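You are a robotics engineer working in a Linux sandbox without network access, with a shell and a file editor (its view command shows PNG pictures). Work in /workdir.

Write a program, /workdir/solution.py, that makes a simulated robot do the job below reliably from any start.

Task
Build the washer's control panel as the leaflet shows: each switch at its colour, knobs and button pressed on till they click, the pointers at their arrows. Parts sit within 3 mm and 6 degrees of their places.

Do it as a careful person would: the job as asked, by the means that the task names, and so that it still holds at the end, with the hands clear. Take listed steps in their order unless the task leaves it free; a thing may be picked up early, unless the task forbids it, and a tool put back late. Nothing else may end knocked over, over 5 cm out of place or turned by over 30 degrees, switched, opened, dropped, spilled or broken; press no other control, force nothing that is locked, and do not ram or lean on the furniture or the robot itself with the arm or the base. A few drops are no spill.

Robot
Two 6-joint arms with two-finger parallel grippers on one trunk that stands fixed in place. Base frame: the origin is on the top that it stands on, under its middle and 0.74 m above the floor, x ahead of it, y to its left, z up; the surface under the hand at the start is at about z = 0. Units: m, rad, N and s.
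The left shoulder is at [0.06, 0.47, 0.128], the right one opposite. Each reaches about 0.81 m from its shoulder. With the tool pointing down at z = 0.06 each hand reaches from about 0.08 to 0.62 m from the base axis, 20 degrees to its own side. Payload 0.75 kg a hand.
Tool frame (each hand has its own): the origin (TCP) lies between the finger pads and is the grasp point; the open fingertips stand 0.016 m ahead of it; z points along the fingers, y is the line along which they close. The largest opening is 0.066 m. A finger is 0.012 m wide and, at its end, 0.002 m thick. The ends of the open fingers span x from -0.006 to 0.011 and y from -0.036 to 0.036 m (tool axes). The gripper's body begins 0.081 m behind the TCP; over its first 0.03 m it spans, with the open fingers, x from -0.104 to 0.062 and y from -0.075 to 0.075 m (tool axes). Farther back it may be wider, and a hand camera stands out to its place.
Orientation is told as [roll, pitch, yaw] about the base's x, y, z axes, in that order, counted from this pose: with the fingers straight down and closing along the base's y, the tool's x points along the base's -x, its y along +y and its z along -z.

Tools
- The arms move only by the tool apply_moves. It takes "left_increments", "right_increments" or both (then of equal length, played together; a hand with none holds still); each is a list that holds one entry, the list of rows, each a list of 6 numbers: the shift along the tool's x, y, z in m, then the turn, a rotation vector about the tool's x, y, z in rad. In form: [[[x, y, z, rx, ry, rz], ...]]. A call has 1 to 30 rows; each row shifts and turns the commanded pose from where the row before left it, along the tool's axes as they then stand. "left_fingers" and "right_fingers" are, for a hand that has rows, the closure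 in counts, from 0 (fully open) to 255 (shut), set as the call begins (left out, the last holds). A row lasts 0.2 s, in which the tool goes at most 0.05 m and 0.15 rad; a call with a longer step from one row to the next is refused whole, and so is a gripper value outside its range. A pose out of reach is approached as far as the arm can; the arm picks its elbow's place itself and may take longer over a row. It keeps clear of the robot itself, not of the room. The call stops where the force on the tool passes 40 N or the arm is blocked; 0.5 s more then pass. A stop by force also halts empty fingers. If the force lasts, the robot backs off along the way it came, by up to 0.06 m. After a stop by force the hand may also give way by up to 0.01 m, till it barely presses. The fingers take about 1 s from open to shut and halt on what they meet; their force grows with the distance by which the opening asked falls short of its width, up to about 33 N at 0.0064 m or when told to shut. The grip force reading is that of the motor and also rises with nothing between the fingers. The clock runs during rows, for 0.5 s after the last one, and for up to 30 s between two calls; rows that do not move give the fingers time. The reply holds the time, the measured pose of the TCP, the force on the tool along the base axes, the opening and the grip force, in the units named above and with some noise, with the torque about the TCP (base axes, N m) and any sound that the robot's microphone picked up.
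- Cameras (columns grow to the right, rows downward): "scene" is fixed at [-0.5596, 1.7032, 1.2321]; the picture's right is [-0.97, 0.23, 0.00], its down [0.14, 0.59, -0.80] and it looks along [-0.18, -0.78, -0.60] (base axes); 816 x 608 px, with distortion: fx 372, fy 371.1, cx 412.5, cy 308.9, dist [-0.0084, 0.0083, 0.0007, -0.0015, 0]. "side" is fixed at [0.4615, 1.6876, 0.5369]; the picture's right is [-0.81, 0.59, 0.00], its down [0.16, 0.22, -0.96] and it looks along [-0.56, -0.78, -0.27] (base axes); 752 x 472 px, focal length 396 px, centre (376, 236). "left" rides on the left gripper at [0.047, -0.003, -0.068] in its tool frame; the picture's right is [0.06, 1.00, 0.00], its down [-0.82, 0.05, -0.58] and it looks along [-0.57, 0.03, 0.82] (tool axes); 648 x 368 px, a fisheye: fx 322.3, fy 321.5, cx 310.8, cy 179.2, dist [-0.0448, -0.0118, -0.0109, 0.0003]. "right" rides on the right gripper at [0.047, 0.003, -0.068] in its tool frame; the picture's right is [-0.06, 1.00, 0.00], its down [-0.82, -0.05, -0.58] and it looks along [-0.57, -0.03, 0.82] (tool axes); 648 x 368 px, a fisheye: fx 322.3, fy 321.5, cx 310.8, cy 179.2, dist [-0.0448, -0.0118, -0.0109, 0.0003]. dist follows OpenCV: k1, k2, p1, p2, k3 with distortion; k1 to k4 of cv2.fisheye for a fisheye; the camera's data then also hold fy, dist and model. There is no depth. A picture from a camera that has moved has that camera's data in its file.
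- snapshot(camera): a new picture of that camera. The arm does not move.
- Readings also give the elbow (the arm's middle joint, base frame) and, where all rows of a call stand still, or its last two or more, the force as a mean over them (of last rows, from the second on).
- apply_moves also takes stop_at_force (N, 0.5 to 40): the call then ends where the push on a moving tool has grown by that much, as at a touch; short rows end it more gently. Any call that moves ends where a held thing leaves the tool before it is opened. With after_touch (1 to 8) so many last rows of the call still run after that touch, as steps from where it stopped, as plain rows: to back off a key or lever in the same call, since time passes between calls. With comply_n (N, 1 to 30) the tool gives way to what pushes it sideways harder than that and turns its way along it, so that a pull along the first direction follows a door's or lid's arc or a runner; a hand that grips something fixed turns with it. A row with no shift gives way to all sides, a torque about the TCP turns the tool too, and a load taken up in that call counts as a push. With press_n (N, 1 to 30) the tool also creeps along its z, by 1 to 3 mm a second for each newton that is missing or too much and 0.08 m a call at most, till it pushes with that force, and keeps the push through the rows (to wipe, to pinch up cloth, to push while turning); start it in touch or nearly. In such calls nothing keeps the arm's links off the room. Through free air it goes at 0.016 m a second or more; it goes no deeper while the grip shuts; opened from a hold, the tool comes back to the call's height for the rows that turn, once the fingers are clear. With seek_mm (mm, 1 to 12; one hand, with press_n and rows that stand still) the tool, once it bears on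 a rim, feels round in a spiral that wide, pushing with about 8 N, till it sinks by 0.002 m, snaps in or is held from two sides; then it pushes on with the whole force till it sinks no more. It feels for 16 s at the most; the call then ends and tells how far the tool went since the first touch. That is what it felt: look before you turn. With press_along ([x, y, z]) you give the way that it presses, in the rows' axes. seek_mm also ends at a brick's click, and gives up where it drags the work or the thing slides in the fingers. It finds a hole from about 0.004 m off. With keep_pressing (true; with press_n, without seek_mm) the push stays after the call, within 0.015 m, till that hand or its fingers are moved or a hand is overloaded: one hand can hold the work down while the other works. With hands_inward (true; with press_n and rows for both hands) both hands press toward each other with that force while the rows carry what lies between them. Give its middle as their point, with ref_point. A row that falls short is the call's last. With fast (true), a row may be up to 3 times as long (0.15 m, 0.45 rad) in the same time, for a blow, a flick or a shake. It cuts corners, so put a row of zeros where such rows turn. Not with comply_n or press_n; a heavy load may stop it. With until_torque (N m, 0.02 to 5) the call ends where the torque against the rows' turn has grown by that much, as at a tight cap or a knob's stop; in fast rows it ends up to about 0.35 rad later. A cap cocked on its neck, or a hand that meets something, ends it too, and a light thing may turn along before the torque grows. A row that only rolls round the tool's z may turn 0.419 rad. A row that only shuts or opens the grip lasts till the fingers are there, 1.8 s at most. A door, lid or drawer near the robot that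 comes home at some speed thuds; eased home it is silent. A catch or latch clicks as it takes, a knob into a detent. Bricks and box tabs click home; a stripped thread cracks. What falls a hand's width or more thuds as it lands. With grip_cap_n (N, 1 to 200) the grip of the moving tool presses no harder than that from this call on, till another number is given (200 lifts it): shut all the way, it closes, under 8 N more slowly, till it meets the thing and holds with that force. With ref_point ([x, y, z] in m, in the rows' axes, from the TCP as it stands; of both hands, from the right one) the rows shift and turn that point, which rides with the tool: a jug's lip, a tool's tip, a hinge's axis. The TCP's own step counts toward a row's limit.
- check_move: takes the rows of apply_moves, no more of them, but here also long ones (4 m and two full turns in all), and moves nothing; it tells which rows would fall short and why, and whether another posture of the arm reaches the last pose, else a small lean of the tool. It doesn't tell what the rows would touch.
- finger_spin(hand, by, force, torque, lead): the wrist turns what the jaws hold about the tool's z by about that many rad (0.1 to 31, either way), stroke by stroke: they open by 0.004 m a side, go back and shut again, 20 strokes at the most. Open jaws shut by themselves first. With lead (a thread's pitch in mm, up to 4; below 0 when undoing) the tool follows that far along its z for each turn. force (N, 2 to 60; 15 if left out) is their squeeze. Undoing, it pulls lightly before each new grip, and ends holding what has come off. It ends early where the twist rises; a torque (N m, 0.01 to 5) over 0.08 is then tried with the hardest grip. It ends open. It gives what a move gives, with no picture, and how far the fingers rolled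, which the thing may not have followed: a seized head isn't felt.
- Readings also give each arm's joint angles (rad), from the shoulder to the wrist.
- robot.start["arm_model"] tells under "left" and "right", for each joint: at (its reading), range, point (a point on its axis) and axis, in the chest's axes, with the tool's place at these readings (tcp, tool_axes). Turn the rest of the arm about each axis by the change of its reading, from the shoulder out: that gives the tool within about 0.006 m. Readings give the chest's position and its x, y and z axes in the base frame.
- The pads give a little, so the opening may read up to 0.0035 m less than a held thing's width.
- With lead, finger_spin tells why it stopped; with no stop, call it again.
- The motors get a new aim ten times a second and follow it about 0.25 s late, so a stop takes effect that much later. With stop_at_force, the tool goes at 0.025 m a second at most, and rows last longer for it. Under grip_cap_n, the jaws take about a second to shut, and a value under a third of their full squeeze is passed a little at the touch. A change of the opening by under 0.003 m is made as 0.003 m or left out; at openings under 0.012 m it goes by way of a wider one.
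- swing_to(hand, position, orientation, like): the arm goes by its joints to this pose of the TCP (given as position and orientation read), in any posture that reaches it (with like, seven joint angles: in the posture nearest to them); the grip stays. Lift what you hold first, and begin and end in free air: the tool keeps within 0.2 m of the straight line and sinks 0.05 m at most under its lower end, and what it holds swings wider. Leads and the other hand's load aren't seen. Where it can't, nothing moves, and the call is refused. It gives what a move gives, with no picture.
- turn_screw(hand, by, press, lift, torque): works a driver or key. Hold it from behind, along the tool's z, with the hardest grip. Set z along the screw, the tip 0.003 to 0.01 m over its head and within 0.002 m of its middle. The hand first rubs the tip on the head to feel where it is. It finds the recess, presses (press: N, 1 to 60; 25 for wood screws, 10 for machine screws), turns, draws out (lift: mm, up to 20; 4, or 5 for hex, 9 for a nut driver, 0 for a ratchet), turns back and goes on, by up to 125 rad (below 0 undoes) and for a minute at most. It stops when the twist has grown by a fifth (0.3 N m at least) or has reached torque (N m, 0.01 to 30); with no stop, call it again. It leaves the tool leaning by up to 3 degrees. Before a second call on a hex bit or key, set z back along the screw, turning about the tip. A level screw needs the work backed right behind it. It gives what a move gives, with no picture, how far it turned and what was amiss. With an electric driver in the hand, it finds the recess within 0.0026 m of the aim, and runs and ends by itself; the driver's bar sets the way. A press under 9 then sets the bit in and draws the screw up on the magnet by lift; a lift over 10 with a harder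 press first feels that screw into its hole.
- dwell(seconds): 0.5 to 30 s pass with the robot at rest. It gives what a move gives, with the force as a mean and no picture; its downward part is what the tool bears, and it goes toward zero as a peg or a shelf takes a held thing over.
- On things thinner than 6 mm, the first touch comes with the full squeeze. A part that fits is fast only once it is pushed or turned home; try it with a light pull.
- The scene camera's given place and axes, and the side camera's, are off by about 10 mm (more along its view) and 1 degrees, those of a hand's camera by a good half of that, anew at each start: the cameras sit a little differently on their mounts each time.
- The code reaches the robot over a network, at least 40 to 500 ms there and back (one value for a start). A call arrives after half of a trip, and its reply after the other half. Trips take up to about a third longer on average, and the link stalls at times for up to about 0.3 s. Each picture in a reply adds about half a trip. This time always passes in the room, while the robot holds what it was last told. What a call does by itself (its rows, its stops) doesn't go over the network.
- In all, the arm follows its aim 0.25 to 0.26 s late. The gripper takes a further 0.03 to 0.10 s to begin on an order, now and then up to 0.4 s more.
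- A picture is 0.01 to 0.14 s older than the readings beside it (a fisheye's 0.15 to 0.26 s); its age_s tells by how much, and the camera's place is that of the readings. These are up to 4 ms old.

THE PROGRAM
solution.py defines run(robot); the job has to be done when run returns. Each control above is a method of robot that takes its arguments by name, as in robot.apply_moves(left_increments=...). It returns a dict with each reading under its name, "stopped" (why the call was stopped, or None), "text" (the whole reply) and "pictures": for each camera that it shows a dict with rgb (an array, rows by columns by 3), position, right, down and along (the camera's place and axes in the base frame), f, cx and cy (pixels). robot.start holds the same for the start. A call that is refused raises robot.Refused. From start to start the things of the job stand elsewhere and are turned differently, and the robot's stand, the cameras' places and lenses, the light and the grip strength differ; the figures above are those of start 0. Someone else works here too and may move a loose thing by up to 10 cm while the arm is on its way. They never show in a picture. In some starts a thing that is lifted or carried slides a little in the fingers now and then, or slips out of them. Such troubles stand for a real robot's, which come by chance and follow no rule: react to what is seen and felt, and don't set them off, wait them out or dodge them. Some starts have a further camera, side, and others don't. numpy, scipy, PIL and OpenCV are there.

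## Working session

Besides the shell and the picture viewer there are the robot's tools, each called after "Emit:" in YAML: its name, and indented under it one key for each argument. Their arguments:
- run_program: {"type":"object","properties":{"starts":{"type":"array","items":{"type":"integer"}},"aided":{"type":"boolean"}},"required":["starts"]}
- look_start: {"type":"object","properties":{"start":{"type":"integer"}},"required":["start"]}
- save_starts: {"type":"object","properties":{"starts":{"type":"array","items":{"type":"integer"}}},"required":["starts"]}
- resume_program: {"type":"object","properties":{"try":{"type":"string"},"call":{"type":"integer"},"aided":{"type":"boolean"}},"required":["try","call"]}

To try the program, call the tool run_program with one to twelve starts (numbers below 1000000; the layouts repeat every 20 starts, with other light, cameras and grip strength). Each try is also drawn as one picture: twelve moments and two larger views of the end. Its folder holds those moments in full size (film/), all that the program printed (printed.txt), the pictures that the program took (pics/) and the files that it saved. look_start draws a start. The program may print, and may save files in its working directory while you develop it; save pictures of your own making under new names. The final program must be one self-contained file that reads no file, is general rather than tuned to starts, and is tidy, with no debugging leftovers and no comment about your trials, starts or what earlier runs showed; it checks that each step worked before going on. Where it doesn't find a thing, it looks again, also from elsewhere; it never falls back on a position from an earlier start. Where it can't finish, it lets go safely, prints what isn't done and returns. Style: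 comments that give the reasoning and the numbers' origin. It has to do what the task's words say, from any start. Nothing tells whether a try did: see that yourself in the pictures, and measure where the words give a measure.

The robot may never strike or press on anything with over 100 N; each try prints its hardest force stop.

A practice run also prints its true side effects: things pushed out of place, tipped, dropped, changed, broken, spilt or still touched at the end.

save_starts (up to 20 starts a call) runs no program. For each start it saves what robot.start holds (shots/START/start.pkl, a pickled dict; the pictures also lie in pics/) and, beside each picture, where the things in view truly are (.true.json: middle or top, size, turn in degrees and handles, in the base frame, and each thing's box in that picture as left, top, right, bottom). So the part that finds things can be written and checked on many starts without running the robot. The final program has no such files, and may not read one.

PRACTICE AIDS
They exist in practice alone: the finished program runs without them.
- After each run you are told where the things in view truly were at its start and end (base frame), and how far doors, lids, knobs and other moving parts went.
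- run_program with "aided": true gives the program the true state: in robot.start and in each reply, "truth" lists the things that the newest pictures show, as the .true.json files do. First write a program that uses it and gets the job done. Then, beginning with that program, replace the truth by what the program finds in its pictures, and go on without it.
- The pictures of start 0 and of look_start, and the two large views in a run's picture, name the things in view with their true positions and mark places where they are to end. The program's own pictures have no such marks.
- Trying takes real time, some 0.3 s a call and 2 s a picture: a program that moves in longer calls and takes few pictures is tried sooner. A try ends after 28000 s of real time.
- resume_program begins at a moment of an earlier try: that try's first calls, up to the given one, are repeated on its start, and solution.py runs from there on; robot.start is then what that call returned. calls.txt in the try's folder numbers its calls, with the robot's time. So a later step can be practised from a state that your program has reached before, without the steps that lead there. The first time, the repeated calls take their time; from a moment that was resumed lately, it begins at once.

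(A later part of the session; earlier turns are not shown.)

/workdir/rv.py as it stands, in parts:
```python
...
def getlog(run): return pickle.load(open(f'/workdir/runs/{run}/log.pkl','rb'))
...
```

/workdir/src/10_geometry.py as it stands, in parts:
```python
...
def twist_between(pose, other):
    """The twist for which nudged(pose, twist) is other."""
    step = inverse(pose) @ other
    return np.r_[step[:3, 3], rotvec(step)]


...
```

Emit:
run_program:
  starts: [140,142,145,146,149,154]
  aided: true

```text
start 140: the program ran to its end; ended at 1614 s after 840 calls; force stops 0; side effects: none; picture: runs/009_start140/film.png
truly, at the start (base frame, m): panel chassis middle [0.234, 0.088, 0.021], turned -87.0 degrees; blue switch middle [0.39, 0.446, 0.026], turned -83.0 degrees; red switch middle [0.335, 0.395, 0.026], turned 27.0 degrees; black switch middle [0.388, 0.326, 0.026], turned -87.0 degrees; yellow switch middle [0.22, 0.363, 0.026], turned -4.0 degrees; green switch middle [0.297, 0.314, 0.026], turned -122.0 degrees; printed fascia middle [0.39, -0.3, 0.025], turned 165.0 degrees; small knob middle [0.229, -0.193, 0.014], turned 173.0 degrees; small knob middle [0.253, -0.138, 0.014], turned -132.0 degrees; large knob middle [0.308, -0.17, 0.014], turned -77.0 degrees; small knob middle [0.361, -0.179, 0.014], turned 86.0 degrees; start button middle [0.42, -0.174, 0.012], turned -92.0 degrees; beige knob tray middle [0.306, -0.215, 0.007], turned -92.0 degrees; panel leaflet middle [0.592, 0.09, 0.133], turned -90.0 degrees; beige switch tray middle [0.324, 0.387, 0.006], turned -91.0 degrees
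truly, at the end (base frame, m): panel chassis middle [0.298, -0.011, 0.021], turned -1.0 degrees; blue switch middle [0.199, -0.004, 0.029], turned -1.0 degrees; red switch middle [0.251, -0.005, 0.029], turned -1.0 degrees; black switch middle [0.307, -0.006, 0.029], turned -1.0 degrees; yellow switch middle [0.362, -0.007, 0.029], turned 0.0 degrees; green switch middle [0.406, -0.007, 0.029], turned 0.0 degrees; printed fascia middle [0.299, -0.01, 0.045], turned -1.0 degrees; small knob middle [0.362, -0.012, 0.048], turned 0.0 degrees; small knob middle [0.251, -0.01, 0.048], turned -1.0 degrees; large knob middle [0.307, -0.011, 0.048], turned -1.0 degrees; small knob middle [0.199, -0.009, 0.048], turned 0.0 degrees; start button middle [0.406, -0.012, 0.046], turned -93.0 degrees; beige switch tray middle [0.324, 0.387, 0.006], turned -91.0 degrees; beige knob tray middle [0.306, -0.215, 0.007], turned -92.0 degrees; panel leaflet middle [0.592, 0.09, 0.133], turned -90.0 degrees
Fitting the blue switch: the blue switch isn't in the fingers
Fitting the black switch: the black switch isn't in the fingers
Fitting the large knob: the large knob isn't in the fingers
The panel is built.

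start 142: the program ran to its end; ended at 1532 s after 647 calls; force stops 0; side effects: none; picture: runs/009_start142/film.png
truly, at the start (base frame, m): panel chassis middle [0.296, -0.066, 0.021], turned 4.0 degrees; blue switch middle [0.397, 0.356, 0.026], turned -82.0 degrees; red switch middle [0.329, 0.281, 0.026], turned 86.0 degrees; black switch middle [0.379, 0.146, 0.022], turned 99.0 degrees; yellow switch middle [0.251, 0.292, 0.026], turned 95.0 degrees; green switch middle [0.216, 0.206, 0.026], turned 143.0 degrees; printed fascia middle [0.332, -0.381, 0.025], turned 0.0 degrees; small knob middle [0.22, -0.27, 0.014], turned -65.0 degrees; small knob middle [0.28, -0.269, 0.014], turned 179.0 degrees; large knob middle [0.332, -0.27, 0.014], turned -75.0 degrees; small knob middle [0.395, -0.291, 0.014], turned 85.0 degrees; start button middle [0.444, -0.27, 0.012], turned -90.0 degrees; panel leaflet middle [0.592, -0.01, 0.133], turned -90.0 degrees; beige knob tray middle [0.332, -0.315, 0.007], turned -90.0 degrees; beige switch tray middle [0.332, 0.295, 0.006], turned -90.0 degrees
truly, at the end (base frame, m): panel chassis middle [0.258, 0.003, 0.021], turned 41.0 degrees; blue switch middle [0.18, -0.059, 0.029], turned 41.0 degrees; red switch middle [0.219, -0.024, 0.029], turned 41.0 degrees; black switch middle [0.261, 0.012, 0.029], turned 41.0 degrees; yellow switch middle [0.251, 0.292, 0.026], turned 95.0 degrees; green switch middle [0.216, 0.206, 0.026], turned 143.0 degrees; printed fascia middle [0.332, -0.381, 0.025], turned 0.0 degrees; small knob middle [0.22, -0.27, 0.014], turned -65.0 degrees; small knob middle [0.28, -0.269, 0.014], turned 179.0 degrees; large knob middle [0.332, -0.27, 0.014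], turned -75.0 degrees; small knob middle [0.395, -0.291, 0.014], turned 85.0 degrees; start button middle [0.444, -0.27, 0.012], turned -90.0 degrees; beige knob tray middle [0.332, -0.315, 0.007], turned -90.0 degrees; beige switch tray middle [0.332, 0.295, 0.006], turned -90.0 degrees; blue tape gun middle [0.111, 0.694, 0.029], turned 10.0 degrees
Fitting the black switch: the black switch isn't in the fingers
Fitting the black switch: the black switch couldn't be made out
Fitting the black switch: the black switch couldn't be made out
Fitting the black switch: the black switch couldn't be made out
Fitting the black switch: the black switch couldn't be made out
Fitting the black switch: the black switch couldn't be made out
Fitting the black switch: the black switch couldn't be made out
Fitting the black switch: the black switch couldn't be made out
Fitting the black switch: the black switch couldn't be made out
GAVE UP black switch the black switch couldn't be fitted
Stopped: the black switch couldn't be fitted
Not fitted: black switch, yellow switch, green switch, fascia, small knob, small knob, large knob, small knob, button

start 145: the program ran to its end; ended at 3372 s after 1292 calls; force stops 0; side effects: none; picture: runs/009_start145/film.png
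truly, at the start (base frame, m): panel chassis middle [0.242, 0.111, 0.021], turned -157.0 degrees; blue switch middle [0.391, 0.447, 0.026], turned -85.0 degrees; red switch middle [0.326, 0.401, 0.026], turned -90.0 degrees; black switch middle [0.346, 0.291, 0.026], turned -108.0 degrees; yellow switch middle [0.214, 0.419, 0.026], turned 134.0 degrees; green switch middle [0.227, 0.308, 0.026], turned -121.0 degrees; printed fascia middle [0.426, -0.32, 0.024], turned 0.0 degrees; small knob middle [0.283, -0.056, 0.01], turned 124.0 degrees; small knob middle [0.25, -0.161, 0.014], turned -128.0 degrees; large knob middle [0.296, -0.219, 0.014], turned -7.0 degrees; small knob middle [0.369, -0.193, 0.014], turned -147.0 degrees; start button middle [0.419, -0.184, 0.012], turned -88.0 degrees; beige knob tray middle [0.309, -0.233, 0.007], turned -88.0 degrees; panel leaflet middle [0.592, 0.09, 0.133], turned -90.0 degrees; beige switch tray middle [0.324, 0.39, 0.006], turned -93.0 degrees
truly, at the end (base frame, m): panel chassis middle [0.264, 0.028, 0.021], turned 163.0 degrees; blue switch middle [0.358, -0.007, 0.029], turned 163.0 degrees; red switch middle [0.308, 0.008, 0.029], turned 162.0 degrees; black switch middle [0.255, 0.025, 0.029], turned 163.0 degrees; yellow switch middle [0.202, 0.042, 0.029], turned 163.0 degrees; green switch middle [0.159, 0.055, 0.029], turned 162.0 degrees; printed fascia middle [0.264, 0.028, 0.045], turned 162.0 degrees; small knob middle [0.283, -0.056, 0.01], turned 124.0 degrees; small knob middle [0.25, -0.161, 0.014], turned -128.0 degrees; large knob middle [0.296, -0.219, 0.014], turned -7.0 degrees; small knob middle [0.35, -0.205, 0.014], turned -155.0 degrees; start button middle [0.419, -0.184, 0.012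], turned -88.0 degrees; beige switch tray middle [0.324, 0.39, 0.006], turned -93.0 degrees; beige knob tray middle [0.309, -0.233, 0.007], turned -88.0 degrees; panel leaflet middle [0.592, 0.09, 0.133], turned -90.0 degrees
omething
Fitting the large knob: the fingers came down on something
Fitting the large knob: the fingers came down on something
Fitting the large knob: the fingers came down on something
Fitting the large knob: the fingers came down on something
Fitting the large knob: the fingers came down on something
Fitting the large knob: the fingers came down on something
Fitting the large knob: the fingers came down on something
GAVE UP large knob the large knob couldn't be fitted
Fitting the small knob: the fingers came down on something
Fitting the small knob: the fingers came down on something
Fitting the small knob: the fingers came down on something
Fitting the small knob: the fingers came down on something
Fitting the small knob: the fingers came down on something
Fitting the small knob: the fingers came down on something
Fitting the small knob: the fingers came down on something
Fitting the small knob: the fingers came down on something
Fitting the small knob: the fingers came down on something
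GAVE UP small knob the small knob couldn't be fitted
Fitting the button: the fingers came down on something
Fitting the button: the fingers came down on something
Fitting the button: the fingers came down on something
Fitting the button: the fingers came down on something
Fitting the button: the fingers came down on something
Fitting the button: the fingers came down on something
Fitting the button: the fingers came down on something
Fitting the button: the fingers came down on something
Fitting the button: the fingers came down on something
GAVE UP button the button couldn't be fitted
fitted else [part])
    ~~~~~~~~~~~~~~~~^^^^^^^^^^^^^^^^^^^^^^^^^^^^^^^^^^^^^
  File "solution.py", line 1720, in check_panel
    fit = best_of(view.fit(shape, pose, weights([3, 3, 0.8], [0.2, 0.2, 1]), 3, held, start) for start in starts)
  File "solution.py", line 639, in best_of
    return max(fits, key=lambda fit: fit.worth, default=None)
  File "solution.py", line 1720, in <genexpr>
    fit = best_of(view.fit(shape, pose, weights([3, 3, 0.8], [0.2, 0.2, 1]), 3, held, start) for start in starts)
                  ~~~~~~~~^^^^^^^^^^^^^^^^^^^^^^^^^^^^^^^^^^^^^^^^^^^^^^^^^^^^^^^^^^^^^^^^^^
  File "solution.py", line 546, in fit
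    screens = [(self.cam_base @ part.pose, part.shape, 1 * MM) for part in others]
                ~~~~~~~~~~~~~~^~~~~~~~~~~
ValueError: matmul: Input operand 1 does not have enough dimensions (has 0, gufunc core with signature (n?,k),(k,m?)->(n?,m?) requires 1)

start 146: the program ran to its end; ended at 2162 s after 996 calls; force stops 0; side effects: none; picture: runs/009_start146/film.png
truly, at the start (base frame, m): panel chassis middle [0.341, -0.004, 0.021], turned -94.0 degrees; blue switch middle [0.435, 0.367, 0.026], turned -79.0 degrees; red switch middle [0.386, 0.316, 0.026], turned -70.0 degrees; black switch middle [0.457, 0.12, 0.022], turned 124.0 degrees; yellow switch middle [0.302, 0.342, 0.026], turned -82.0 degrees; green switch middle [0.353, 0.205, 0.026], turned 63.0 degrees; printed fascia middle [0.395, -0.46, 0.025], turned -3.0 degrees; small knob middle [0.272, -0.31, 0.014], turned 71.0 degrees; small knob middle [0.309, -0.26, 0.014], turned -134.0 degrees; large knob middle [0.363, -0.293, 0.014], turned -79.0 degrees; small knob middle [0.421, -0.267, 0.014], turned -34.0 degrees; start button middle [0.475, -0.3, 0.012], turned -94.0 degrees; panel leaflet middle [0.642, -0.01, 0.133], turned -90.0 degrees; beige knob tray middle [0.361, -0.338, 0.007], turned -94.0 degrees; beige switch tray middle [0.373, 0.303, 0.006], turned -87.0 degrees
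truly, at the end (base frame, m): panel chassis middle [0.231, -0.01, 0.021], turned -135.0 degrees; blue switch middle [0.305, 0.057, 0.029], turned -135.0 degrees; red switch middle [0.268, 0.02, 0.029], turned -135.0 degrees; black switch middle [0.228, -0.019, 0.029], turned -135.0 degrees; yellow switch middle [0.189, -0.058, 0.029], turned -135.0 degrees; green switch middle [0.158, -0.089, 0.029], turned -135.0 degrees; printed fascia middle [0.231, -0.01, 0.045], turned -135.0 degrees; small knob middle [0.301, 0.061, 0.048], turned -135.0 degrees; small knob middle [0.264, 0.024, 0.048], turned -135.0 degrees; large knob middle [0.225, -0.015, 0.048], turned -135.0 degrees; small knob middle [0.186, -0.054, 0.048], turned -135.0 degrees; start button middle [0.154, -0.086, 0.046], turned -175.0 degrees; beige knob tray middle [0.36, -0.338, 0.007], turned -94.0 degrees; beige switch tray middle [0.373, 0.303, 0.006], turned -87.0 degrees; blue tape gun middle [0.161, 0.694, 0.029], turned 10.0 degrees
Fitting the yellow switch: the left hand was stopped on its way
Fitting the small knob: the small knob isn't in the fingers
Fitting the small knob: the small knob couldn't be made out
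Fitting the button: the right hand was stopped on its way
Fitting the button: the fingers came down on something
Fitting the button: the fingers came down on something
The panel is built.

start 149: the program ran to its end; ended at 3193 s after 1287 calls; force stops 0; side effects: none; picture: runs/009_start149/film.png
truly, at the start (base frame, m): panel chassis middle [0.29, 0.099, 0.021], turned -40.0 degrees; blue switch middle [0.397, 0.456, 0.026], turned -82.0 degrees; red switch middle [0.331, 0.353, 0.026], turned -100.0 degrees; black switch middle [0.397, 0.336, 0.026], turned -86.0 degrees; yellow switch middle [0.303, 0.42, 0.026], turned -52.0 degrees; green switch middle [0.224, 0.328, 0.026], turned -73.0 degrees; printed fascia middle [0.389, -0.313, 0.025], turned 17.0 degrees; small knob middle [0.22, -0.17, 0.014], turned -65.0 degrees; small knob middle [0.276, -0.14, 0.014], turned -130.0 degrees; large knob middle [0.332, -0.17, 0.014], turned -75.0 degrees; small knob middle [0.359, -0.119, 0.014], turned 108.0 degrees; start button middle [0.444, -0.17, 0.012], turned -90.0 degrees; panel leaflet middle [0.592, 0.09, 0.133], turned -90.0 degrees; beige knob tray middle [0.332, -0.215, 0.007], turned -90.0 degrees; beige switch tray middle [0.332, 0.395, 0.006], turned -90.0 degrees
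truly, at the end (base frame, m): panel chassis middle [0.29, -0.01, 0.021], turned 5.0 degrees; blue switch middle [0.19, -0.014, 0.029], turned 5.0 degrees; red switch middle [0.241, -0.01, 0.029], turned 5.0 degrees; black switch middle [0.297, -0.005, 0.029], turned 5.0 degrees; yellow switch middle [0.352, 0.0, 0.029], turned 5.0 degrees; green switch middle [0.396, 0.003, 0.029], turned 5.0 degrees; printed fascia middle [0.29, -0.01, 0.045], turned 5.0 degrees; small knob middle [0.22, -0.17, 0.014], turned -65.0 degrees; small knob middle [0.276, -0.14, 0.014], turned -130.0 degrees; large knob middle [0.332, -0.17, 0.014], turned -75.0 degrees; small knob middle [0.367, -0.116, 0.014], turned 106.0 degrees; start button middle [0.444, -0.17, 0.012], turned -90.0 degrees; beige knob tray middle [0.332, -0.215, 0.007], turned -90.0 degrees; beige switch tray middle [0.332, 0.395, 0.006], turned -90.0 degrees; panel leaflet middle [0.592, 0.09, 0.133], turned -90.0 degrees
omething
Fitting the large knob: the fingers came down on something
Fitting the large knob: the fingers came down on something
Fitting the large knob: the fingers came down on something
Fitting the large knob: the fingers came down on something
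Fitting the large knob: the fingers came down on something
Fitting the large knob: the fingers came down on something
Fitting the large knob: the fingers came down on something
GAVE UP large knob the large knob couldn't be fitted
Fitting the small knob: the fingers came down on something
Fitting the small knob: the fingers came down on something
Fitting the small knob: the fingers came down on something
Fitting the small knob: the fingers came down on something
Fitting the small knob: the fingers came down on something
Fitting the small knob: the fingers came down on something
Fitting the small knob: the fingers came down on something
Fitting the small knob: the fingers came down on something
Fitting the small knob: the fingers came down on something
GAVE UP small knob the small knob couldn't be fitted
Fitting the button: the fingers came down on something
Fitting the button: the fingers came down on something
Fitting the button: the fingers came down on something
Fitting the button: the fingers came down on something
Fitting the button: the fingers came down on something
Fitting the button: the fingers came down on something
Fitting the button: the fingers came down on something
Fitting the button: the fingers came down on something
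Fitting the button: the fingers came down on something
GAVE UP button the button couldn't be fitted
fitted else [part])
    ~~~~~~~~~~~~~~~~^^^^^^^^^^^^^^^^^^^^^^^^^^^^^^^^^^^^^
  File "solution.py", line 1720, in check_panel
    fit = best_of(view.fit(shape, pose, weights([3, 3, 0.8], [0.2, 0.2, 1]), 3, held, start) for start in starts)
  File "solution.py", line 639, in best_of
    return max(fits, key=lambda fit: fit.worth, default=None)
  File "solution.py", line 1720, in <genexpr>
    fit = best_of(view.fit(shape, pose, weights([3, 3, 0.8], [0.2, 0.2, 1]), 3, held, start) for start in starts)
                  ~~~~~~~~^^^^^^^^^^^^^^^^^^^^^^^^^^^^^^^^^^^^^^^^^^^^^^^^^^^^^^^^^^^^^^^^^^
  File "solution.py", line 546, in fit
    screens = [(self.cam_base @ part.pose, part.shape, 1 * MM) for part in others]
                ~~~~~~~~~~~~~~^~~~~~~~~~~
ValueError: matmul: Input operand 1 does not have enough dimensions (has 0, gufunc core with signature (n?,k),(k,m?)->(n?,m?) requires 1)

start 154: the program ran to its end; ended at 1328 s after 668 calls; force stops 0; side effects: none; picture: runs/009_start154/film.png
truly, at the start (base frame, m): panel chassis middle [0.353, 0.112, 0.021], turned 129.0 degrees; blue switch middle [0.392, 0.456, 0.026], turned -83.0 degrees; red switch middle [0.307, 0.432, 0.026], turned 1.0 degrees; black switch middle [0.404, 0.289, 0.026], turned 124.0 degrees; yellow switch middle [0.247, 0.428, 0.026], turned -77.0 degrees; green switch middle [0.248, 0.292, 0.026], turned 113.0 degrees; printed fascia middle [0.278, -0.335, 0.024], turned 162.0 degrees; small knob middle [0.22, -0.17, 0.014], turned -65.0 degrees; small knob middle [0.253, -0.111, 0.014], turned 175.0 degrees; large knob middle [0.332, -0.17, 0.014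], turned -75.0 degrees; small knob middle [0.357, -0.109, 0.014], turned -77.0 degrees; start button middle [0.444, -0.17, 0.012], turned -90.0 degrees; beige knob tray middle [0.332, -0.215, 0.007], turned -90.0 degrees; panel leaflet middle [0.592, 0.09, 0.133], turned -90.0 degrees; beige switch tray middle [0.326, 0.396, 0.006], turned -91.0 degrees
truly, at the end (base frame, m): panel chassis middle [0.263, 0.034, 0.021], turned 160.0 degrees; blue switch middle [0.356, -0.005, 0.029], turned 160.0 degrees; red switch middle [0.307, 0.013, 0.029], turned 161.0 degrees; black switch middle [0.254, 0.032, 0.029], turned 160.0 degrees; yellow switch middle [0.202, 0.051, 0.029], turned 160.0 degrees; green switch middle [0.16, 0.067, 0.029], turned 160.0 degrees; printed fascia middle [0.263, 0.035, 0.045], turned 160.0 degrees; small knob middle [0.308, 0.017, 0.048], turned 162.0 degrees; small knob middle [0.357, -0.001, 0.048], turned 159.0 degrees; large knob middle [0.255, 0.036, 0.049], turned 155.0 degrees; small knob middle [0.204, 0.056, 0.048], turned 160.0 degrees; start button middle [0.162, 0.071, 0.046], turned 66.0 degrees; beige switch tray middle [0.326, 0.396, 0.006], turned -91.0 degrees; beige knob tray middle [0.329, -0.218, 0.007], turned -90.0 degrees; panel leaflet middle [0.592, 0.09, 0.133], turned -90.0 degrees
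Fitting the red switch: the left hand was stopped on its way
Fitting the large knob: the right hand was stopped on its way
GAVE UP large knob the large knob is nowhere to be seen
fitted else [part])
    ~~~~~~~~~~~~~~~~^^^^^^^^^^^^^^^^^^^^^^^^^^^^^^^^^^^^^
  File "solution.py", line 1720, in check_panel
    fit = best_of(view.fit(shape, pose, weights([3, 3, 0.8], [0.2, 0.2, 1]), 3, held, start) for start in starts)
  File "solution.py", line 639, in best_of
    return max(fits, key=lambda fit: fit.worth, default=None)
  File "solution.py", line 1720, in <genexpr>
    fit = best_of(view.fit(shape, pose, weights([3, 3, 0.8], [0.2, 0.2, 1]), 3, held, start) for start in starts)
                  ~~~~~~~~^^^^^^^^^^^^^^^^^^^^^^^^^^^^^^^^^^^^^^^^^^^^^^^^^^^^^^^^^^^^^^^^^^
  File "solution.py", line 546, in fit
    screens = [(self.cam_base @ part.pose, part.shape, 1 * MM) for part in others]
                ~~~~~~~~~~~~~~^~~~~~~~~~~
ValueError: matmul: Input operand 1 does not have enough dimensions (has 0, gufunc core with signature (n?,k),(k,m?)->(n?,m?) requires 1)
```

```bash
cd /workdir; grep -n "CONFIRM fascia" runs/009_start149/notes.txt | head -2; awk '/CONFIRM fascia/{f=1} f' runs/009_start149/notes.txt | head -50 | cut -c1-200; echo; awk '/CONFIRM fascia/{f=1} f' runs/009_start145/notes.txt | head -40 | cut -c1-200
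```

```text
302:[434 917] CONFIRM fascia w0.73 n188 [296 -11  34] 4 err [ 5.4 -2.  -0.6 -0.2 -0.1 -0.7] tilt0 [ 0.3  0.9 -0.5 -0.2 -0.  -0. ]
636:[1287 3192] CONFIRM fascia w0.90 n285 [294 -11  34] 4 err [ 3.9 -1.1 -0.3 -0.5 -0.  -0.6] tilt0 [-0.1 -0.   0.1 -0.5 -0.  -0. ]
[434 917] CONFIRM fascia w0.73 n188 [296 -11  34] 4 err [ 5.4 -2.  -0.6 -0.2 -0.1 -0.7] tilt0 [ 0.3  0.9 -0.5 -0.2 -0.  -0. ]
[434 917] grasp small knob cost/tilt/gap/rolls/stretch 0.28 [-0.  -0.1] 8.78 [-1.1  1.2] [476.7 489.8]
[438 929] hover small knob w0.74 n128 [ 364 -120    5] 107 err [-2.6 -4.7  0.6 -0.4 -0.3 -0.6] tilt0
[444 942]   at grasp [-0.6 -0.4 -0.   0.1  0.2 -0.1]
[445 945]   closed 28.10 [-0.3 -0.5  0.4  0.3  0.3 -0.2]
[447 949] INDUCED DROP small knob [ 363.6 -116.7   80. ]
[447 949] TROUBLE small knob the right hand was stopped on its way
[448 951] RECOVER small knob [ 364.7 -119.7   55.7] 0.00
[456 967] searched small knob w0.57 n72 [ 372 -117    4] 106 err [-2.4 -4.2 -0.3  0.1 -0.2 -0.4] tilt0
[459 973] sight right 0.92 308.12
[459 973] calibrated 20 3 cost 59.41 [ 0.1 -0.  -0.1  0.6 -1.9 -5.9] [-0.3 -0.5  0.2  0.3 -1.3  1.1]
[459 973] sighted chassis [295 -10   0] 4 err [ 4.9 -0.1 -0.1  0.   0.  -0.6] tilt0
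[459 973] grasp small knob cost/tilt/gap/rolls/stretch 0.29 [-0.1  0. ] 8.29 [-0.8  1.4] [483.4 491.5]
[463 986] hover small knob w0.67 n116 [ 372 -117    5] 106 err [-2.7 -4.4  0.6 -0.3 -0.3 -0.5] tilt0
[466 994] TROUBLE small knob the fingers came down on something
[474 1010] searched small knob w0.59 n74 [ 372 -117    4] 106 err [-2.3 -4.   0.3 -0.1 -0.1 -0.3] tilt0
[477 1017] sight right 0.93 305.07
[477 1017] calibrated 21 4 cost 68.99 [ 0.1 -0.  -0.1  0.6 -1.9 -5.9] [-0.3 -0.5  0.2  0.3 -1.3  1.1]
[477 1017] sighted chassis [295 -10   0] 4 err [ 5.2 -0.5 -0.1  0.   0.  -0.6] tilt0
[477 1017] grasp small knob cost/tilt/gap/rolls/stretch 0.30 [-0.2  0. ] 7.93 [-0.5  1.7] [483.3 490.5]
[481 1030] hover small knob w0.55 n98 [ 372 -117    5] 105 err [-2.5 -4.5  0.8 -0.4 -0.2 -0.6] tilt0
[484 1038] TROUBLE small knob the fingers came down on something
[492 1052] searched small knob w0.58 n73 [ 372 -117    5] 106 err [-2.5 -4.1  0.7 -0.3 -0.2 -0.3] tilt0
[495 1059] sight right 0.93 300.59
[495 1059] calibrated 22 5 cost 79.15 [ 0.1 -0.  -0.1  0.6 -1.9 -5.9] [-0.3 -0.5  0.2  0.3 -1.3  1.1]
[495 1059] sighted chassis [295 -10   0] 4 err [ 4.9 -0.6 -0.1  0.   0.  -0.7] tilt0
[495 1059] grasp small knob cost/tilt/gap/rolls/stretch 0.51 [0.2 0. ] 8.32 [ 2.1 -1.9] [478.5 490. ]
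[499 1076] hover small knob w0.67 n117 [ 372 -118    5] 105 err [-3.5 -4.7  0.7 -0.3  0.4 -0.9] tilt0
[502 1084] TROUBLE small knob the fingers came down on something
[510 1101] searched small knob w0.57 n73 [ 372 -117    4] 105 err [-2.4 -4.1  0.4 -0.3  0.1 -0.5] tilt0
[513 1108] sight right 0.93 298.95
[513 1108] calibrated 23 6 cost 86.69 [ 0.1 -0.  -0.1  0.6 -1.9 -5.9] [-0.3 -0.5  0.2  0.3 -1.3  1.1]
[513 1108] sighted chassis [295 -10   0] 4 err [ 5.  -0.2 -0.   0.   0.  -0.6] tilt0
[513 1108] grasp small knob cost/tilt/gap/rolls/stretch 0.53 [0. 0.] 7.02 [ 2.4 -1.7] [478.3 490.8]
[517 1124] hover small knob w0.68 n118 [ 372 -118    5] 106 err [-3.1 -4.5  1.1 -0.2  0.5  0. ] tilt0
[520 1132] TROUBLE small knob the fingers came down on something
[528 1150] searched small knob w0.58 n74 [ 372 -117    5] 106 err [-2.4 -4.   0.9 -0.2  0.3 -0.2] tilt0
[531 1156] sight right 0.93 299.12
[531 1156] calibrated 24 7 cost 94.23 [ 0.1 -0.  -0.1  0.6 -1.9 -5.9] [-0.3 -0.5  0.2  0.3 -1.3  1.1]
[531 1156] sighted chassis [295 -10   0] 4 err [ 5.  -0.4 -0.1  0.   0.  -0.7] tilt0
[531 1156] grasp small knob cost/tilt/gap/rolls/stretch 0.54 [-0.2  0. ] 7.96 [ 2.7 -1.4] [478.7 491.6]
[535 1170] hover small knob w0.64 n112 [ 372 -118    5] 106 err [-3.3 -4.4  0.6 -0.3  0.2 -0.1] tilt0
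[538 1178] TROUBLE small knob the fingers came down on something
[546 1195] searched small knob w0.54 n70 [ 371 -117    5] 105 err [-2.5 -3.9  0.5 -0.2 -0.  -0.5] tilt0
[549 1202] sight right 0.93 304.02
[549 1202] calibrated 25 8 cost 101.40 [ 0.1 -0.1 -0.1  0.6 -1.9 -5.9] [-0.3 -0.5  0.2  0.3 -1.3  1.1]
[549 1202] sighted chassis [295 -10   0] 4 err [ 4.8 -0.3 -0.   0.   0.  -0.7] tilt0
[549 1202] grasp small knob cost/tilt/gap/rolls/stretch 0.73 [0. 0.] 4.98 [-1.3  0.9] [481.5 492.8]
[553 1216] hover small knob w0.76 n132 [ 372 -117    5] 106 err [-2.5 -4.5  0.8 -0.5 -0.4 -0.5] tilt0
[556 1225] TROUBLE small knob the fingers came down on something

[396 916] CONFIRM fascia w0.86 n151 [271  29  34] 162 err [-6.  -3.3 -0.2 -0.1 -0.1  0.4] tilt0 [ 0.6  0.3  0.1 -0.2 -0.2  0.2]
[396 916] grasp small knob cost/tilt/gap/rolls/stretch 0.95 [16.9 16.9] 8.82 [1.3 2.7] [427.3 514.1]
[400 925] hover small knob w0.69 n106 [ 377 -191    5] -147 err [-7.4  2.7  0.9  0.1 -0.3 -0.5] tilt0
[406 939]   at grasp [ 0.2  0.7  0.4  0.7 -0.4  0.1]
[407 941]   closed 28.10 [ 0.4  0.8  0.8  0.7 -0.1  0.1]
[409 945] INDUCED DROP small knob [ 381.  -195.1   92.7]
[409 945] TROUBLE small knob the right hand was stopped on its way
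[410 947] RECOVER small knob [ 378.2 -190.3   70.1] 0.00
[418 963] searched small knob w0.57 n63 [ 359 -203    0] -151 err [-9.   1.8 -4.  -1.4  7.2  4.4] tilt0
[421 970] sight right 0.75 229.10
[421 970] calibrated 21 4 cost 49.19 [ 0.5 -0.3  0.3 -1.  -2.4 -1.2] [-0.4 -0.3  0.   1.7 -2.2  4.9]
[421 970] sighted chassis [271  28   0] 162 err [-6.5 -2.5  0.1  0.   0.  -0.6] tilt0
[421 970] grasp small knob cost/tilt/gap/rolls/stretch 1.15 [16. 17.] 7.74 [1.  2.4] [390.8 520.2]
[425 982] hover small knob w0.70 n108 [ 357 -203    4] -155 err [-7.2  1.6  0.3 -0.3 -0.5 -0.3] tilt0
[428 991] TROUBLE small knob the fingers came down on something
[436 1008] searched small knob w0.50 n64 [ 357 -205    3] -153 err [-6.4  2.5 -1.1 -0.2 -0.9  1.6] tilt0
[439 1014] sight right 0.75 213.73
[439 1014] calibrated 22 5 cost 50.27 [ 0.5 -0.3  0.3 -1.  -2.4 -1.2] [-0.4 -0.3  0.   1.7 -2.2  4.9]
[439 1014] sighted chassis [270  28   0] 162 err [-6.  -2.3  0.1  0.   0.  -0.5] tilt0
[439 1014] grasp small knob cost/tilt/gap/rolls/stretch 1.26 [16.7 17. ] 6.72 [ 1.9 -2.9] [369.4 512.5]
[444 1032] hover small knob w0.72 n111 [ 357 -204    5] -156 err [-7.2  2.1  0.5 -0.1 -0.3 -0.6] tilt0
[447 1040] TROUBLE small knob the fingers came down on something
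[456 1060] searched small knob w0.51 n65 [ 357 -204    3] -153 err [-6.3  2.4 -1.3 -0.2 -0.8  1.9] tilt0
[459 1067] sight right 0.76 211.42
[459 1067] calibrated 23 6 cost 51.78 [ 0.4 -0.3  0.3 -1.  -2.4 -1.2] [-0.4 -0.4  0.1  1.7 -2.2  4.9]
[459 1067] sighted chassis [270  29   0] 162 err [-5.9 -2.4  0.1  0.   0.  -0.5] tilt0
[459 1067] grasp small knob cost/tilt/gap/rolls/stretch 1.30 [-17. -17.] 8.40 [-1.5 -0.1] [386.  516.4]
[463 1079] hover small knob w0.67 n125 [ 357 -203    4] -155 err [-6.9  1.4 -0.2 -0.5 -0.1  0.2] tilt0
[466 1088] TROUBLE small knob the fingers came down on something
[474 1103] searched small knob w0.51 n65 [ 357 -204    2] -152 err [-6.8  2.3 -2.3 -0.5 -0.4  2.5] tilt0
[477 1110] sight right 0.77 215.25
[477 1110] calibrated 24 7 cost 54.03 [ 0.4 -0.3  0.3 -1.  -2.4 -1.2] [-0.4 -0.4  0.1  1.7 -2.2  4.9]
[477 1110] sighted chassis [271  28   0] 162 err [-6.2 -2.2  0.2  0.   0.  -0.5] tilt0
[477 1110] grasp small knob cost/tilt/gap/rolls/stretch 1.38 [-17.2 -17. ] 7.73 [-1.3  0.2] [372.2 518.3]
[481 1121] hover small knob w0.66 n123 [ 357 -203    3] -155 err [-7.5  1.2 -0.8 -0.6  0.4  0.2] tilt0
[484 1129] TROUBLE small knob the fingers came down on something
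[492 1143] searched small knob [ 357 -203    3] -155 err [-7.5  1.2 -0.8 -0.6  0.4  0.2] tilt0
[494 1149] searched small knob [ 357 -203    3] -155 err [-7.5  1.2 -0.8 -0.6  0.4  0.2] tilt0
[496 1155] searched small knob w0.52 n64 [ 357 -204    2] -153 err [-7.1  1.9 -2.  -0.5 -0.1  1.8] tilt0
[499 1162] sight right 0.75 212.27
```

```bash
cd /workdir && cat > b8.py <<'E'
from rv import *
M=[]
for d in sorted(glob.glob('runs/'+sys.argv[1]+'*')):
    run=d.split('/')[1]; L=getlog(run); m=[]
    for i,l in enumerate(L):
        if 'goal' in l and l['goal'][4] and not l['r'].get('stopped'):
            side,pose,tool,step,free,learned=l['goal']; e=twist_between(pose,tool)
            m.append((np.linalg.norm(e[:3])*1e3,np.linalg.norm(e[3:])*1e3,step*1e3,np.abs(learned).max()*1e3,i,(tool-pose)[2,3]*1e3))
    m=np.array(m); print(run,len(m),'mm',np.percentile(m[:,0],[50,90,99,100]),'mrad',np.percentile(m[:,1],[50,90,99,100]),'learned',np.percentile(m[:,3],[50,100]),'worst at',m[np.argsort(-m[:,0])[:4],4],m[np.argsort(-m[:,0])[:4],2])
E
python3 b8.py 008; python3 b8.py 009
```

```text
008_start122 323 mm [1.47 3.18 4.87 5.45] mrad [ 4.83  8.93 14.86 18.74] learned [11.59 15.  ] worst at [177.   1. 623. 315.] [35. 35.  6. 35.]
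008_start125 277 mm [1.66 3.14 4.74 6.36] mrad [ 5.68  9.33 12.71 14.87] learned [ 9.91 15.  ] worst at [567. 490. 443.  47.] [35.  4.  4. 35.]
008_start127 332 mm [1.74 4.02 5.75 7.09] mrad [ 5.81 10.42 15.88 18.52] learned [10.1 15. ] worst at [625. 673. 683.  41.] [35. 15. 15. 35.]
008_start128 306 mm [1.24 2.32 3.96 4.66] mrad [ 5.28  8.47 13.19 15.95] learned [ 8.68 15.  ] worst at [ 69. 190. 649. 273.] [35. 35. 35. 20.]
008_start130 355 mm [1.33 2.73 4.04 5.24] mrad [ 5.33  8.93 14.35 17.61] learned [ 8.67 15.  ] worst at [ 45. 283. 707. 572.] [35. 35. 35.  4.]
008_start131 310 mm [1.53 2.97 4.98 5.8 ] mrad [ 5.26  9.18 13.77 15.02] learned [ 9.01 15.  ] worst at [288. 201.  70.  47.] [35.  6. 35. 35.]
008_start132 355 mm [1.57 2.98 4.45 5.49] mrad [ 5.21  9.76 13.4  17.49] learned [ 9.4 15. ] worst at [304. 697. 201. 630.] [15. 20. 35. 35.]
008_start133 315 mm [1.31 2.41 3.63 4.1 ] mrad [ 5.05  8.93 11.7  15.65] learned [11.43 15.  ] worst at [485.  35. 300.  73.] [35. 15. 35. 15.]
008_start134 363 mm [1.68 3.06 5.18 6.03] mrad [ 5.41 10.23 15.42 17.63] learned [ 9.99 15.  ] worst at [342. 343. 114. 344.] [4. 4. 6. 4.]
008_start137 420 mm [1.85 3.96 5.95 6.44] mrad [ 5.76 10.08 15.27 19.12] learned [11.76 15.  ] worst at [811. 165. 299. 731.] [35. 35. 35. 35.]
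008_start138 341 mm [1.47 2.93 4.29 4.55] mrad [ 5.55  9.07 13.7  17.46] learned [11.4 15. ] worst at [359.   1. 556.  25.] [ 6. 35.  6. 35.]
008_start139 367 mm [1.55 2.89 4.59 6.1 ] mrad [ 5.5   9.42 13.93 20.72] learned [12.32 15.  ] worst at [720. 376. 695. 561.] [20. 35. 15. 20.]
009_start140 399 mm [1.34 3.09 4.48 6.17] mrad [ 5.23  9.59 13.99 17.59] learned [10.36 15.  ] worst at [718. 283. 621. 599.] [ 4. 35. 20. 35.]
009_start142 307 mm [ 5.61  9.8  12.52 13.62] mrad [12.74 21.5  37.58 46.04] learned [15. 15.] worst at [207. 204. 570. 252.] [35. 20. 35. 35.]
009_start145 577 mm [ 4.12  7.85 12.55 19.2 ] mrad [12.54 22.16 33.51 47.39] learned [15. 15.] worst at [417. 420. 423. 427.] [35. 35. 35. 15.]
009_start146 464 mm [ 1.81  3.94  8.17 70.23] mrad [   6.05   17.14   31.86 2824.89] learned [11.75 15.  ] worst at [237. 848. 845. 842.] [15. 35. 35. 35.]
009_start149 560 mm [ 5.24  9.63 12.9  24.95] mrad [14.15 24.04 31.53 42.86] learned [15. 15.] worst at [ 447. 1223. 1143.  458.] [15.  4.  4. 35.]
009_start154 319 mm [ 1.24  2.57  4.36 25.03] mrad [ 4.88  9.7  14.3  19.86] learned [ 9.65 15.  ] worst at [117.  78. 505. 537.] [35.  6. 35. 35.]
```

```bash
cd /workdir && for s in 140 142 146 154; do echo "== $s"; awk '/INDUCED/{n=16} n>0{print; n--}' runs/009_start$s/notes.txt | grep -v "calibrated\|sighted\| sight \|   z " | cut -c1-190; done
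```

```text
== 140
[89 214] INDUCED DROP blue switch [224.9 185.7  49.5]
[89 214] TROUBLE blue switch the blue switch isn't in the fingers
[90 216] RECOVER blue switch [225.2 187.9  21.9] 7.30
[99 231] searched blue switch w0.54 n50 [224 189   9] -88 err [-1.3 -5.4  1.8 -0.4  0.2 -0.8] tilt0
[102 240] grasp blue switch cost/tilt/gap/rolls/stretch 1.49 [-0.2  0. ] 3.50 [2.6 2.6] [342.  340.8]
[106 251] hover blue switch w0.75 n82 [225 188   7] -87 err [-0.5 -4.8 -0.2 -0.5  0.6  0.1] tilt0
[112 261]   at grasp [ 0.4 -0.  -0.2  0.3  0.2 -0. ]
[113 263]   closed 22.90 [ 0.3  0.1  0.   0.2  0.2 -0. ]
[117 269] held blue switch w0.58 n69 [224 188  30] -88 err [ 0.5 -5.   0.4 -0.1  0.1  0.3] tilt0 [-0.1 -0.2  0.3  0.1 -0.  -0.2]
[117 269] panel chassis w0.74 n132 [229  88   0] -88 err [ 0.1 -5.2 -0.4  0.  -0.1 -0.6] tilt0
[197 407] INDUCED DROP black switch [230.1  78.9  47.9]
[197 407] TROUBLE black switch the black switch isn't in the fingers
[198 408] RECOVER black switch [230.1  80.6  21.2] 7.30
[206 421] searched black switch w0.61 n57 [227  83  20] -88 err [-2.8 -7.6 13.4 -0.8 -0.8 -1.1] tilt0
[209 425] grasp black switch cost/tilt/gap/rolls/stretch 1.50 [0.8 0. ] 3.50 [2.7 2.7] [433.6 435.4]
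[213 437] hover black switch [227  83  20] -88 err [-2.8 -7.6 13.4 -0.8 -0.8 -1.1] tilt0
[217 451] searched black switch w0.60 n57 [227  83  20] -88 err [-2.5 -7.7 12.8 -0.9 -1.3 -1.1] tilt0
[217 451] grasp black switch cost/tilt/gap/rolls/stretch 1.50 [1.3 0. ] 3.50 [2.7 2.7] [432.  435.4]
[221 461] hover black switch [227  83  20] -88 err [-2.5 -7.7 12.8 -0.9 -1.3 -1.1] tilt0
[225 473] searched black switch w0.66 n62 [227  83  19] -88 err [-2.4 -7.8 12.1 -1.4 -1.5 -1. ] tilt0
[225 473] grasp black switch cost/tilt/gap/rolls/stretch 1.50 [1.5 0. ] 3.50 [2.7 2.7] [432.  435.4]
[229 483] hover black switch w0.66 n84 [229  79   9] -87 err [ 1.4 -5.5  2.3  0.  -0.7 -0.5] tilt0
[229 483] grasp black switch cost/tilt/gap/rolls/stretch 1.50 [0.7 0. ] 3.50 [2.7 2.7] [434.5 435.4]
[616 1187] INDUCED DROP large knob [298.3 -14.   79.5]
[616 1187] TROUBLE large knob the large knob isn't in the fingers
[617 1189] RECOVER large knob [300.9 -11.1  55.4] 0.00
[626 1206] searched large knob [301 -11  55] -1 err [-5.1  0.  16.4 -0.1 -0.  -2.2] tilt0
[628 1217] searched large knob [301 -11  55] -1 err [-5.1  0.  16.4 -0.1 -0.  -2.2] tilt0
[630 1224] searched large knob [301 -11  55] -1 err [-5.1  0.  16.4 -0.1 -0.  -2.2] tilt0
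[632 1231] searched large knob [301 -11  55] -1 err [-5.1  0.  16.4 -0.1 -0.  -2.2] tilt0
[634 1238] searched large knob [301 -11  55] -1 err [-5.1  0.  16.4 -0.1 -0.  -2.2] tilt0
[636 1248] searched large knob [301 -11  55] -1 err [-5.1  0.  16.4 -0.1 -0.  -2.2] tilt0
[638 1256] searched large knob [301 -11  55] -1 err [-5.1  0.  16.4 -0.1 -0.  -2.2] tilt0
[640 1263] searched large knob [301 -11  55] -1 err [-5.1  0.  16.4 -0.1 -0.  -2.2] tilt0
[644 1278] searched large knob w0.52 n81 [302 -13  53] -3 err [-3.6 -2.4 13.7  0.4  0.7 -3.6] tilt0
[647 1284] grasp large knob cost/tilt/gap/rolls/stretch 0.31 [-9. -9.] 8.19 [0.1 0.1] [508.8 507. ]
== 142
[198 453] INDUCED DROP black switch [263.8   7.   57.7]
[199 455] TROUBLE black switch the black switch isn't in the fingers
[200 456] RECOVER black switch [265.4   7.8  29.1] 4.60
[208 471] searched black switch [265   8  29] 41 err [ 0.6 -0.8 22.1 -0.7  0.3 -0. ] tilt0
[210 481] searched black switch [265   8  29] 41 err [ 0.6 -0.8 22.1 -0.7  0.3 -0. ] tilt0
[212 488] searched black switch [265   8  29] 41 err [ 0.6 -0.8 22.1 -0.7  0.3 -0. ] tilt0
[214 493] searched black switch [265   8  29] 41 err [ 0.6 -0.8 22.1 -0.7  0.3 -0. ] tilt0
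[216 502] searched black switch [265   8  29] 41 err [ 0.6 -0.8 22.1 -0.7  0.3 -0. ] tilt0
[218 508] searched black switch [265   8  29] 41 err [ 0.6 -0.8 22.1 -0.7  0.3 -0. ] tilt0
[220 524] searched black switch [265   8  29] 41 err [ 0.6 -0.8 22.1 -0.7  0.3 -0. ] tilt0
[222 527] searched black switch [265   8  29] 41 err [ 0.6 -0.8 22.1 -0.7  0.3 -0. ] tilt0
[224 533] searched black switch w0.57 n42 [257  18  32] -141 err [   0.5   12.1   25.3   -5.  -161.2   77.6] tilt0
[227 544] grasp FOR STOPOVER black switch 3.93 [ 1.4 30. ] 2.24 [-2.9  1.9] [507.6 261.4] [353.  309.   26.6] 128.58 100.00
== 146
[237 528] INDUCED DROP yellow switch [297.3 345.3  34.8]
[237 528] TROUBLE yellow switch the left hand was stopped on its way
[238 529] RECOVER yellow switch [298.3 340.5   8.3] 22.80
[261 571] searched yellow switch w0.74 n67 [303 336   6] -82 err [ 2.1  0.5  1.5  0.4 -0.9  0. ] tilt0
[525 1113] INDUCED DROP small knob [267.8  16.9  79.6]
[525 1113] TROUBLE small knob the small knob isn't in the fingers
[526 1114] RECOVER small knob [266.5  21.7  56.7] 0.00
[534 1131] searched small knob [267  22  57] -135 err [ 0.6  2.7 17.7  0.4 -0.6  0.3] tilt0
[536 1140] searched small knob [267  22  57] -135 err [ 0.6  2.7 17.7  0.4 -0.6  0.3] tilt0
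[538 1149] searched small knob [267  22  57] -135 err [ 0.6  2.7 17.7  0.4 -0.6  0.3] tilt0
[540 1156] searched small knob [267  22  57] -135 err [ 0.6  2.7 17.7  0.4 -0.6  0.3] tilt0
[542 1165] searched small knob w0.56 n68 [268  23  53] -139 err [ -1.4   2.9  13.9 -14.9   9.3  -3.8] tilt0
[545 1171] grasp small knob cost/tilt/gap/rolls/stretch 0.69 [20.7 17. ] 8.40 [-2.3 -2.3] [450.9 500. ]
[548 1183] hover small knob [268  23  53] -139 err [ -1.4   2.9  13.9 -14.9   9.3  -3.8] tilt0
[551 1192] searched small knob [268  23  53] -139 err [ -1.4   2.9  13.9 -14.9   9.3  -3.8] tilt0
[553 1200] searched small knob [268  23  53] -139 err [ -1.4   2.9  13.9 -14.9   9.3  -3.8] tilt0
[555 1207] searched small knob [268  23  53] -139 err [ -1.4   2.9  13.9 -14.9   9.3  -3.8] tilt0
[834 1840] INDUCED DROP button [ 300.8 -200.5  106.2]
[834 1840] TROUBLE button the right hand was stopped on its way
[835 1842] RECOVER button [ 297.4 -200.6   85.8] 0.00
[843 1856] searched button w0.69 n45 [ 270 -119   -7] 2 err [ 1.4  2.9 -6.8 -2.2 -7.4 39.6] tilt0
[846 1861] grasp button cost/tilt/gap/rolls/stretch 0.61 [7.5 0. ] 5.50 [-1.1  1.4] [421.4 415.4]
[850 1873] hover button w0.61 n47 [ 269 -121    0] 6 err [ 1.8  0.3 -0.5  0.2  0.3 44.3] tilt0
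[853 1881] TROUBLE button the fingers came down on something
[861 1895] searched button w0.50 n36 [ 269 -121   -3] 6 err [ 2.   0.5 -3.3 -0.1  0.4 44.1] tilt0
[864 1900] grasp button cost/tilt/gap/rolls/stretch 0.61 [-0.3  0. ] 5.50 [-1.6  1.1] [416.6 416.3]
[868 1916] hover button w0.78 n74 [ 268 -121   -1] 6 err [ 1.4 -0.2 -0.6 -0.3  0.9 43.7] tilt0
== 154
[117 261] INDUCED DROP red switch [312.1  64.5  81.3]
[117 261] TROUBLE red switch the left hand was stopped on its way
[118 263] RECOVER red switch [310.   67.2  53.4] 0.00
[126 275] searched red switch w0.79 n77 [312  67  10] 130 err [ 2.2 -0.4  3.  -0.3 -0.3  0.2] tilt0
[129 284] grasp red switch cost/tilt/gap/rolls/stretch 2.43 [8.7 9. ] 2.59 [-2.9 -2.9] [453.8 452.4]
[133 296] hover red switch w0.75 n66 [313  67   8] 130 err [ 1.  -1.1  1.3 -0.6 -0.2  0.2] tilt0
[139 307]   at grasp [ 0.7 -0.2  0.4 -0.  -0.1 -0.1]
[140 309]   closed 22.80 [ 0.2 -0.4  1.2 -0.1 -0.3 -0.1]
[144 314] held red switch w0.65 n71 [312  67  30] 130 err [ 1.4 -0.9  1.2  0.1 -0.5 -0.2] tilt0 [ 0.6 -0.2  1.   0.  -0.3 -0.1]
[144 314] panel chassis w0.71 n270 [282 104   0] 130 err [ 2.  -1.3  0.1 -0.1 -0.1  0.2] tilt0
[495 942] INDUCED DROP large knob [252.3  33.7  84. ]
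[495 942] TROUBLE large knob the right hand was stopped on its way
[496 944] RECOVER large knob [255.7  38.2  60.5] 0.00
[504 960] searched large knob [256  38  60] 160 err [ 0.2 -2.3 21.5  0.4  0.2  5.2] tilt0
[506 968] searched large knob [256  38  60] 160 err [ 0.2 -2.3 21.5  0.4  0.2  5.2] tilt0
[508 976] searched large knob [256  38  60] 160 err [ 0.2 -2.3 21.5  0.4  0.2  5.2] tilt0
[510 981] searched large knob [256  38  60] 160 err [ 0.2 -2.3 21.5  0.4  0.2  5.2] tilt0
[512 988] searched large knob [256  38  60] 160 err [ 0.2 -2.3 21.5  0.4  0.2  5.2] tilt0
[514 998] searched large knob [256  38  60] 160 err [ 0.2 -2.3 21.5  0.4  0.2  5.2] tilt0
[516 1004] searched large knob [256  38  60] 160 err [ 0.2 -2.3 21.5  0.4  0.2  5.2] tilt0
[518 1011] searched large knob [256  38  60] 160 err [ 0.2 -2.3 21.5  0.4  0.2  5.2] tilt0
[522 1025] searched large knob [256  38  60] 160 err [ 0.2 -2.3 21.5  0.4  0.2  5.2] tilt0
[524 1034] searched large knob [256  38  60] 160 err [ 0.2 -2.3 21.5  0.4  0.2  5.2] tilt0
[526 1040] searched large knob [256  38  60] 160 err [ 0.2 -2.3 21.5  0.4  0.2  5.2] tilt0
[528 1048] searched large knob [256  38  60] 160 err [ 0.2 -2.3 21.5  0.4  0.2  5.2] tilt0
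[530 1053] searched large knob [256  38  60] 160 err [ 0.2 -2.3 21.5  0.4  0.2  5.2] tilt0
```

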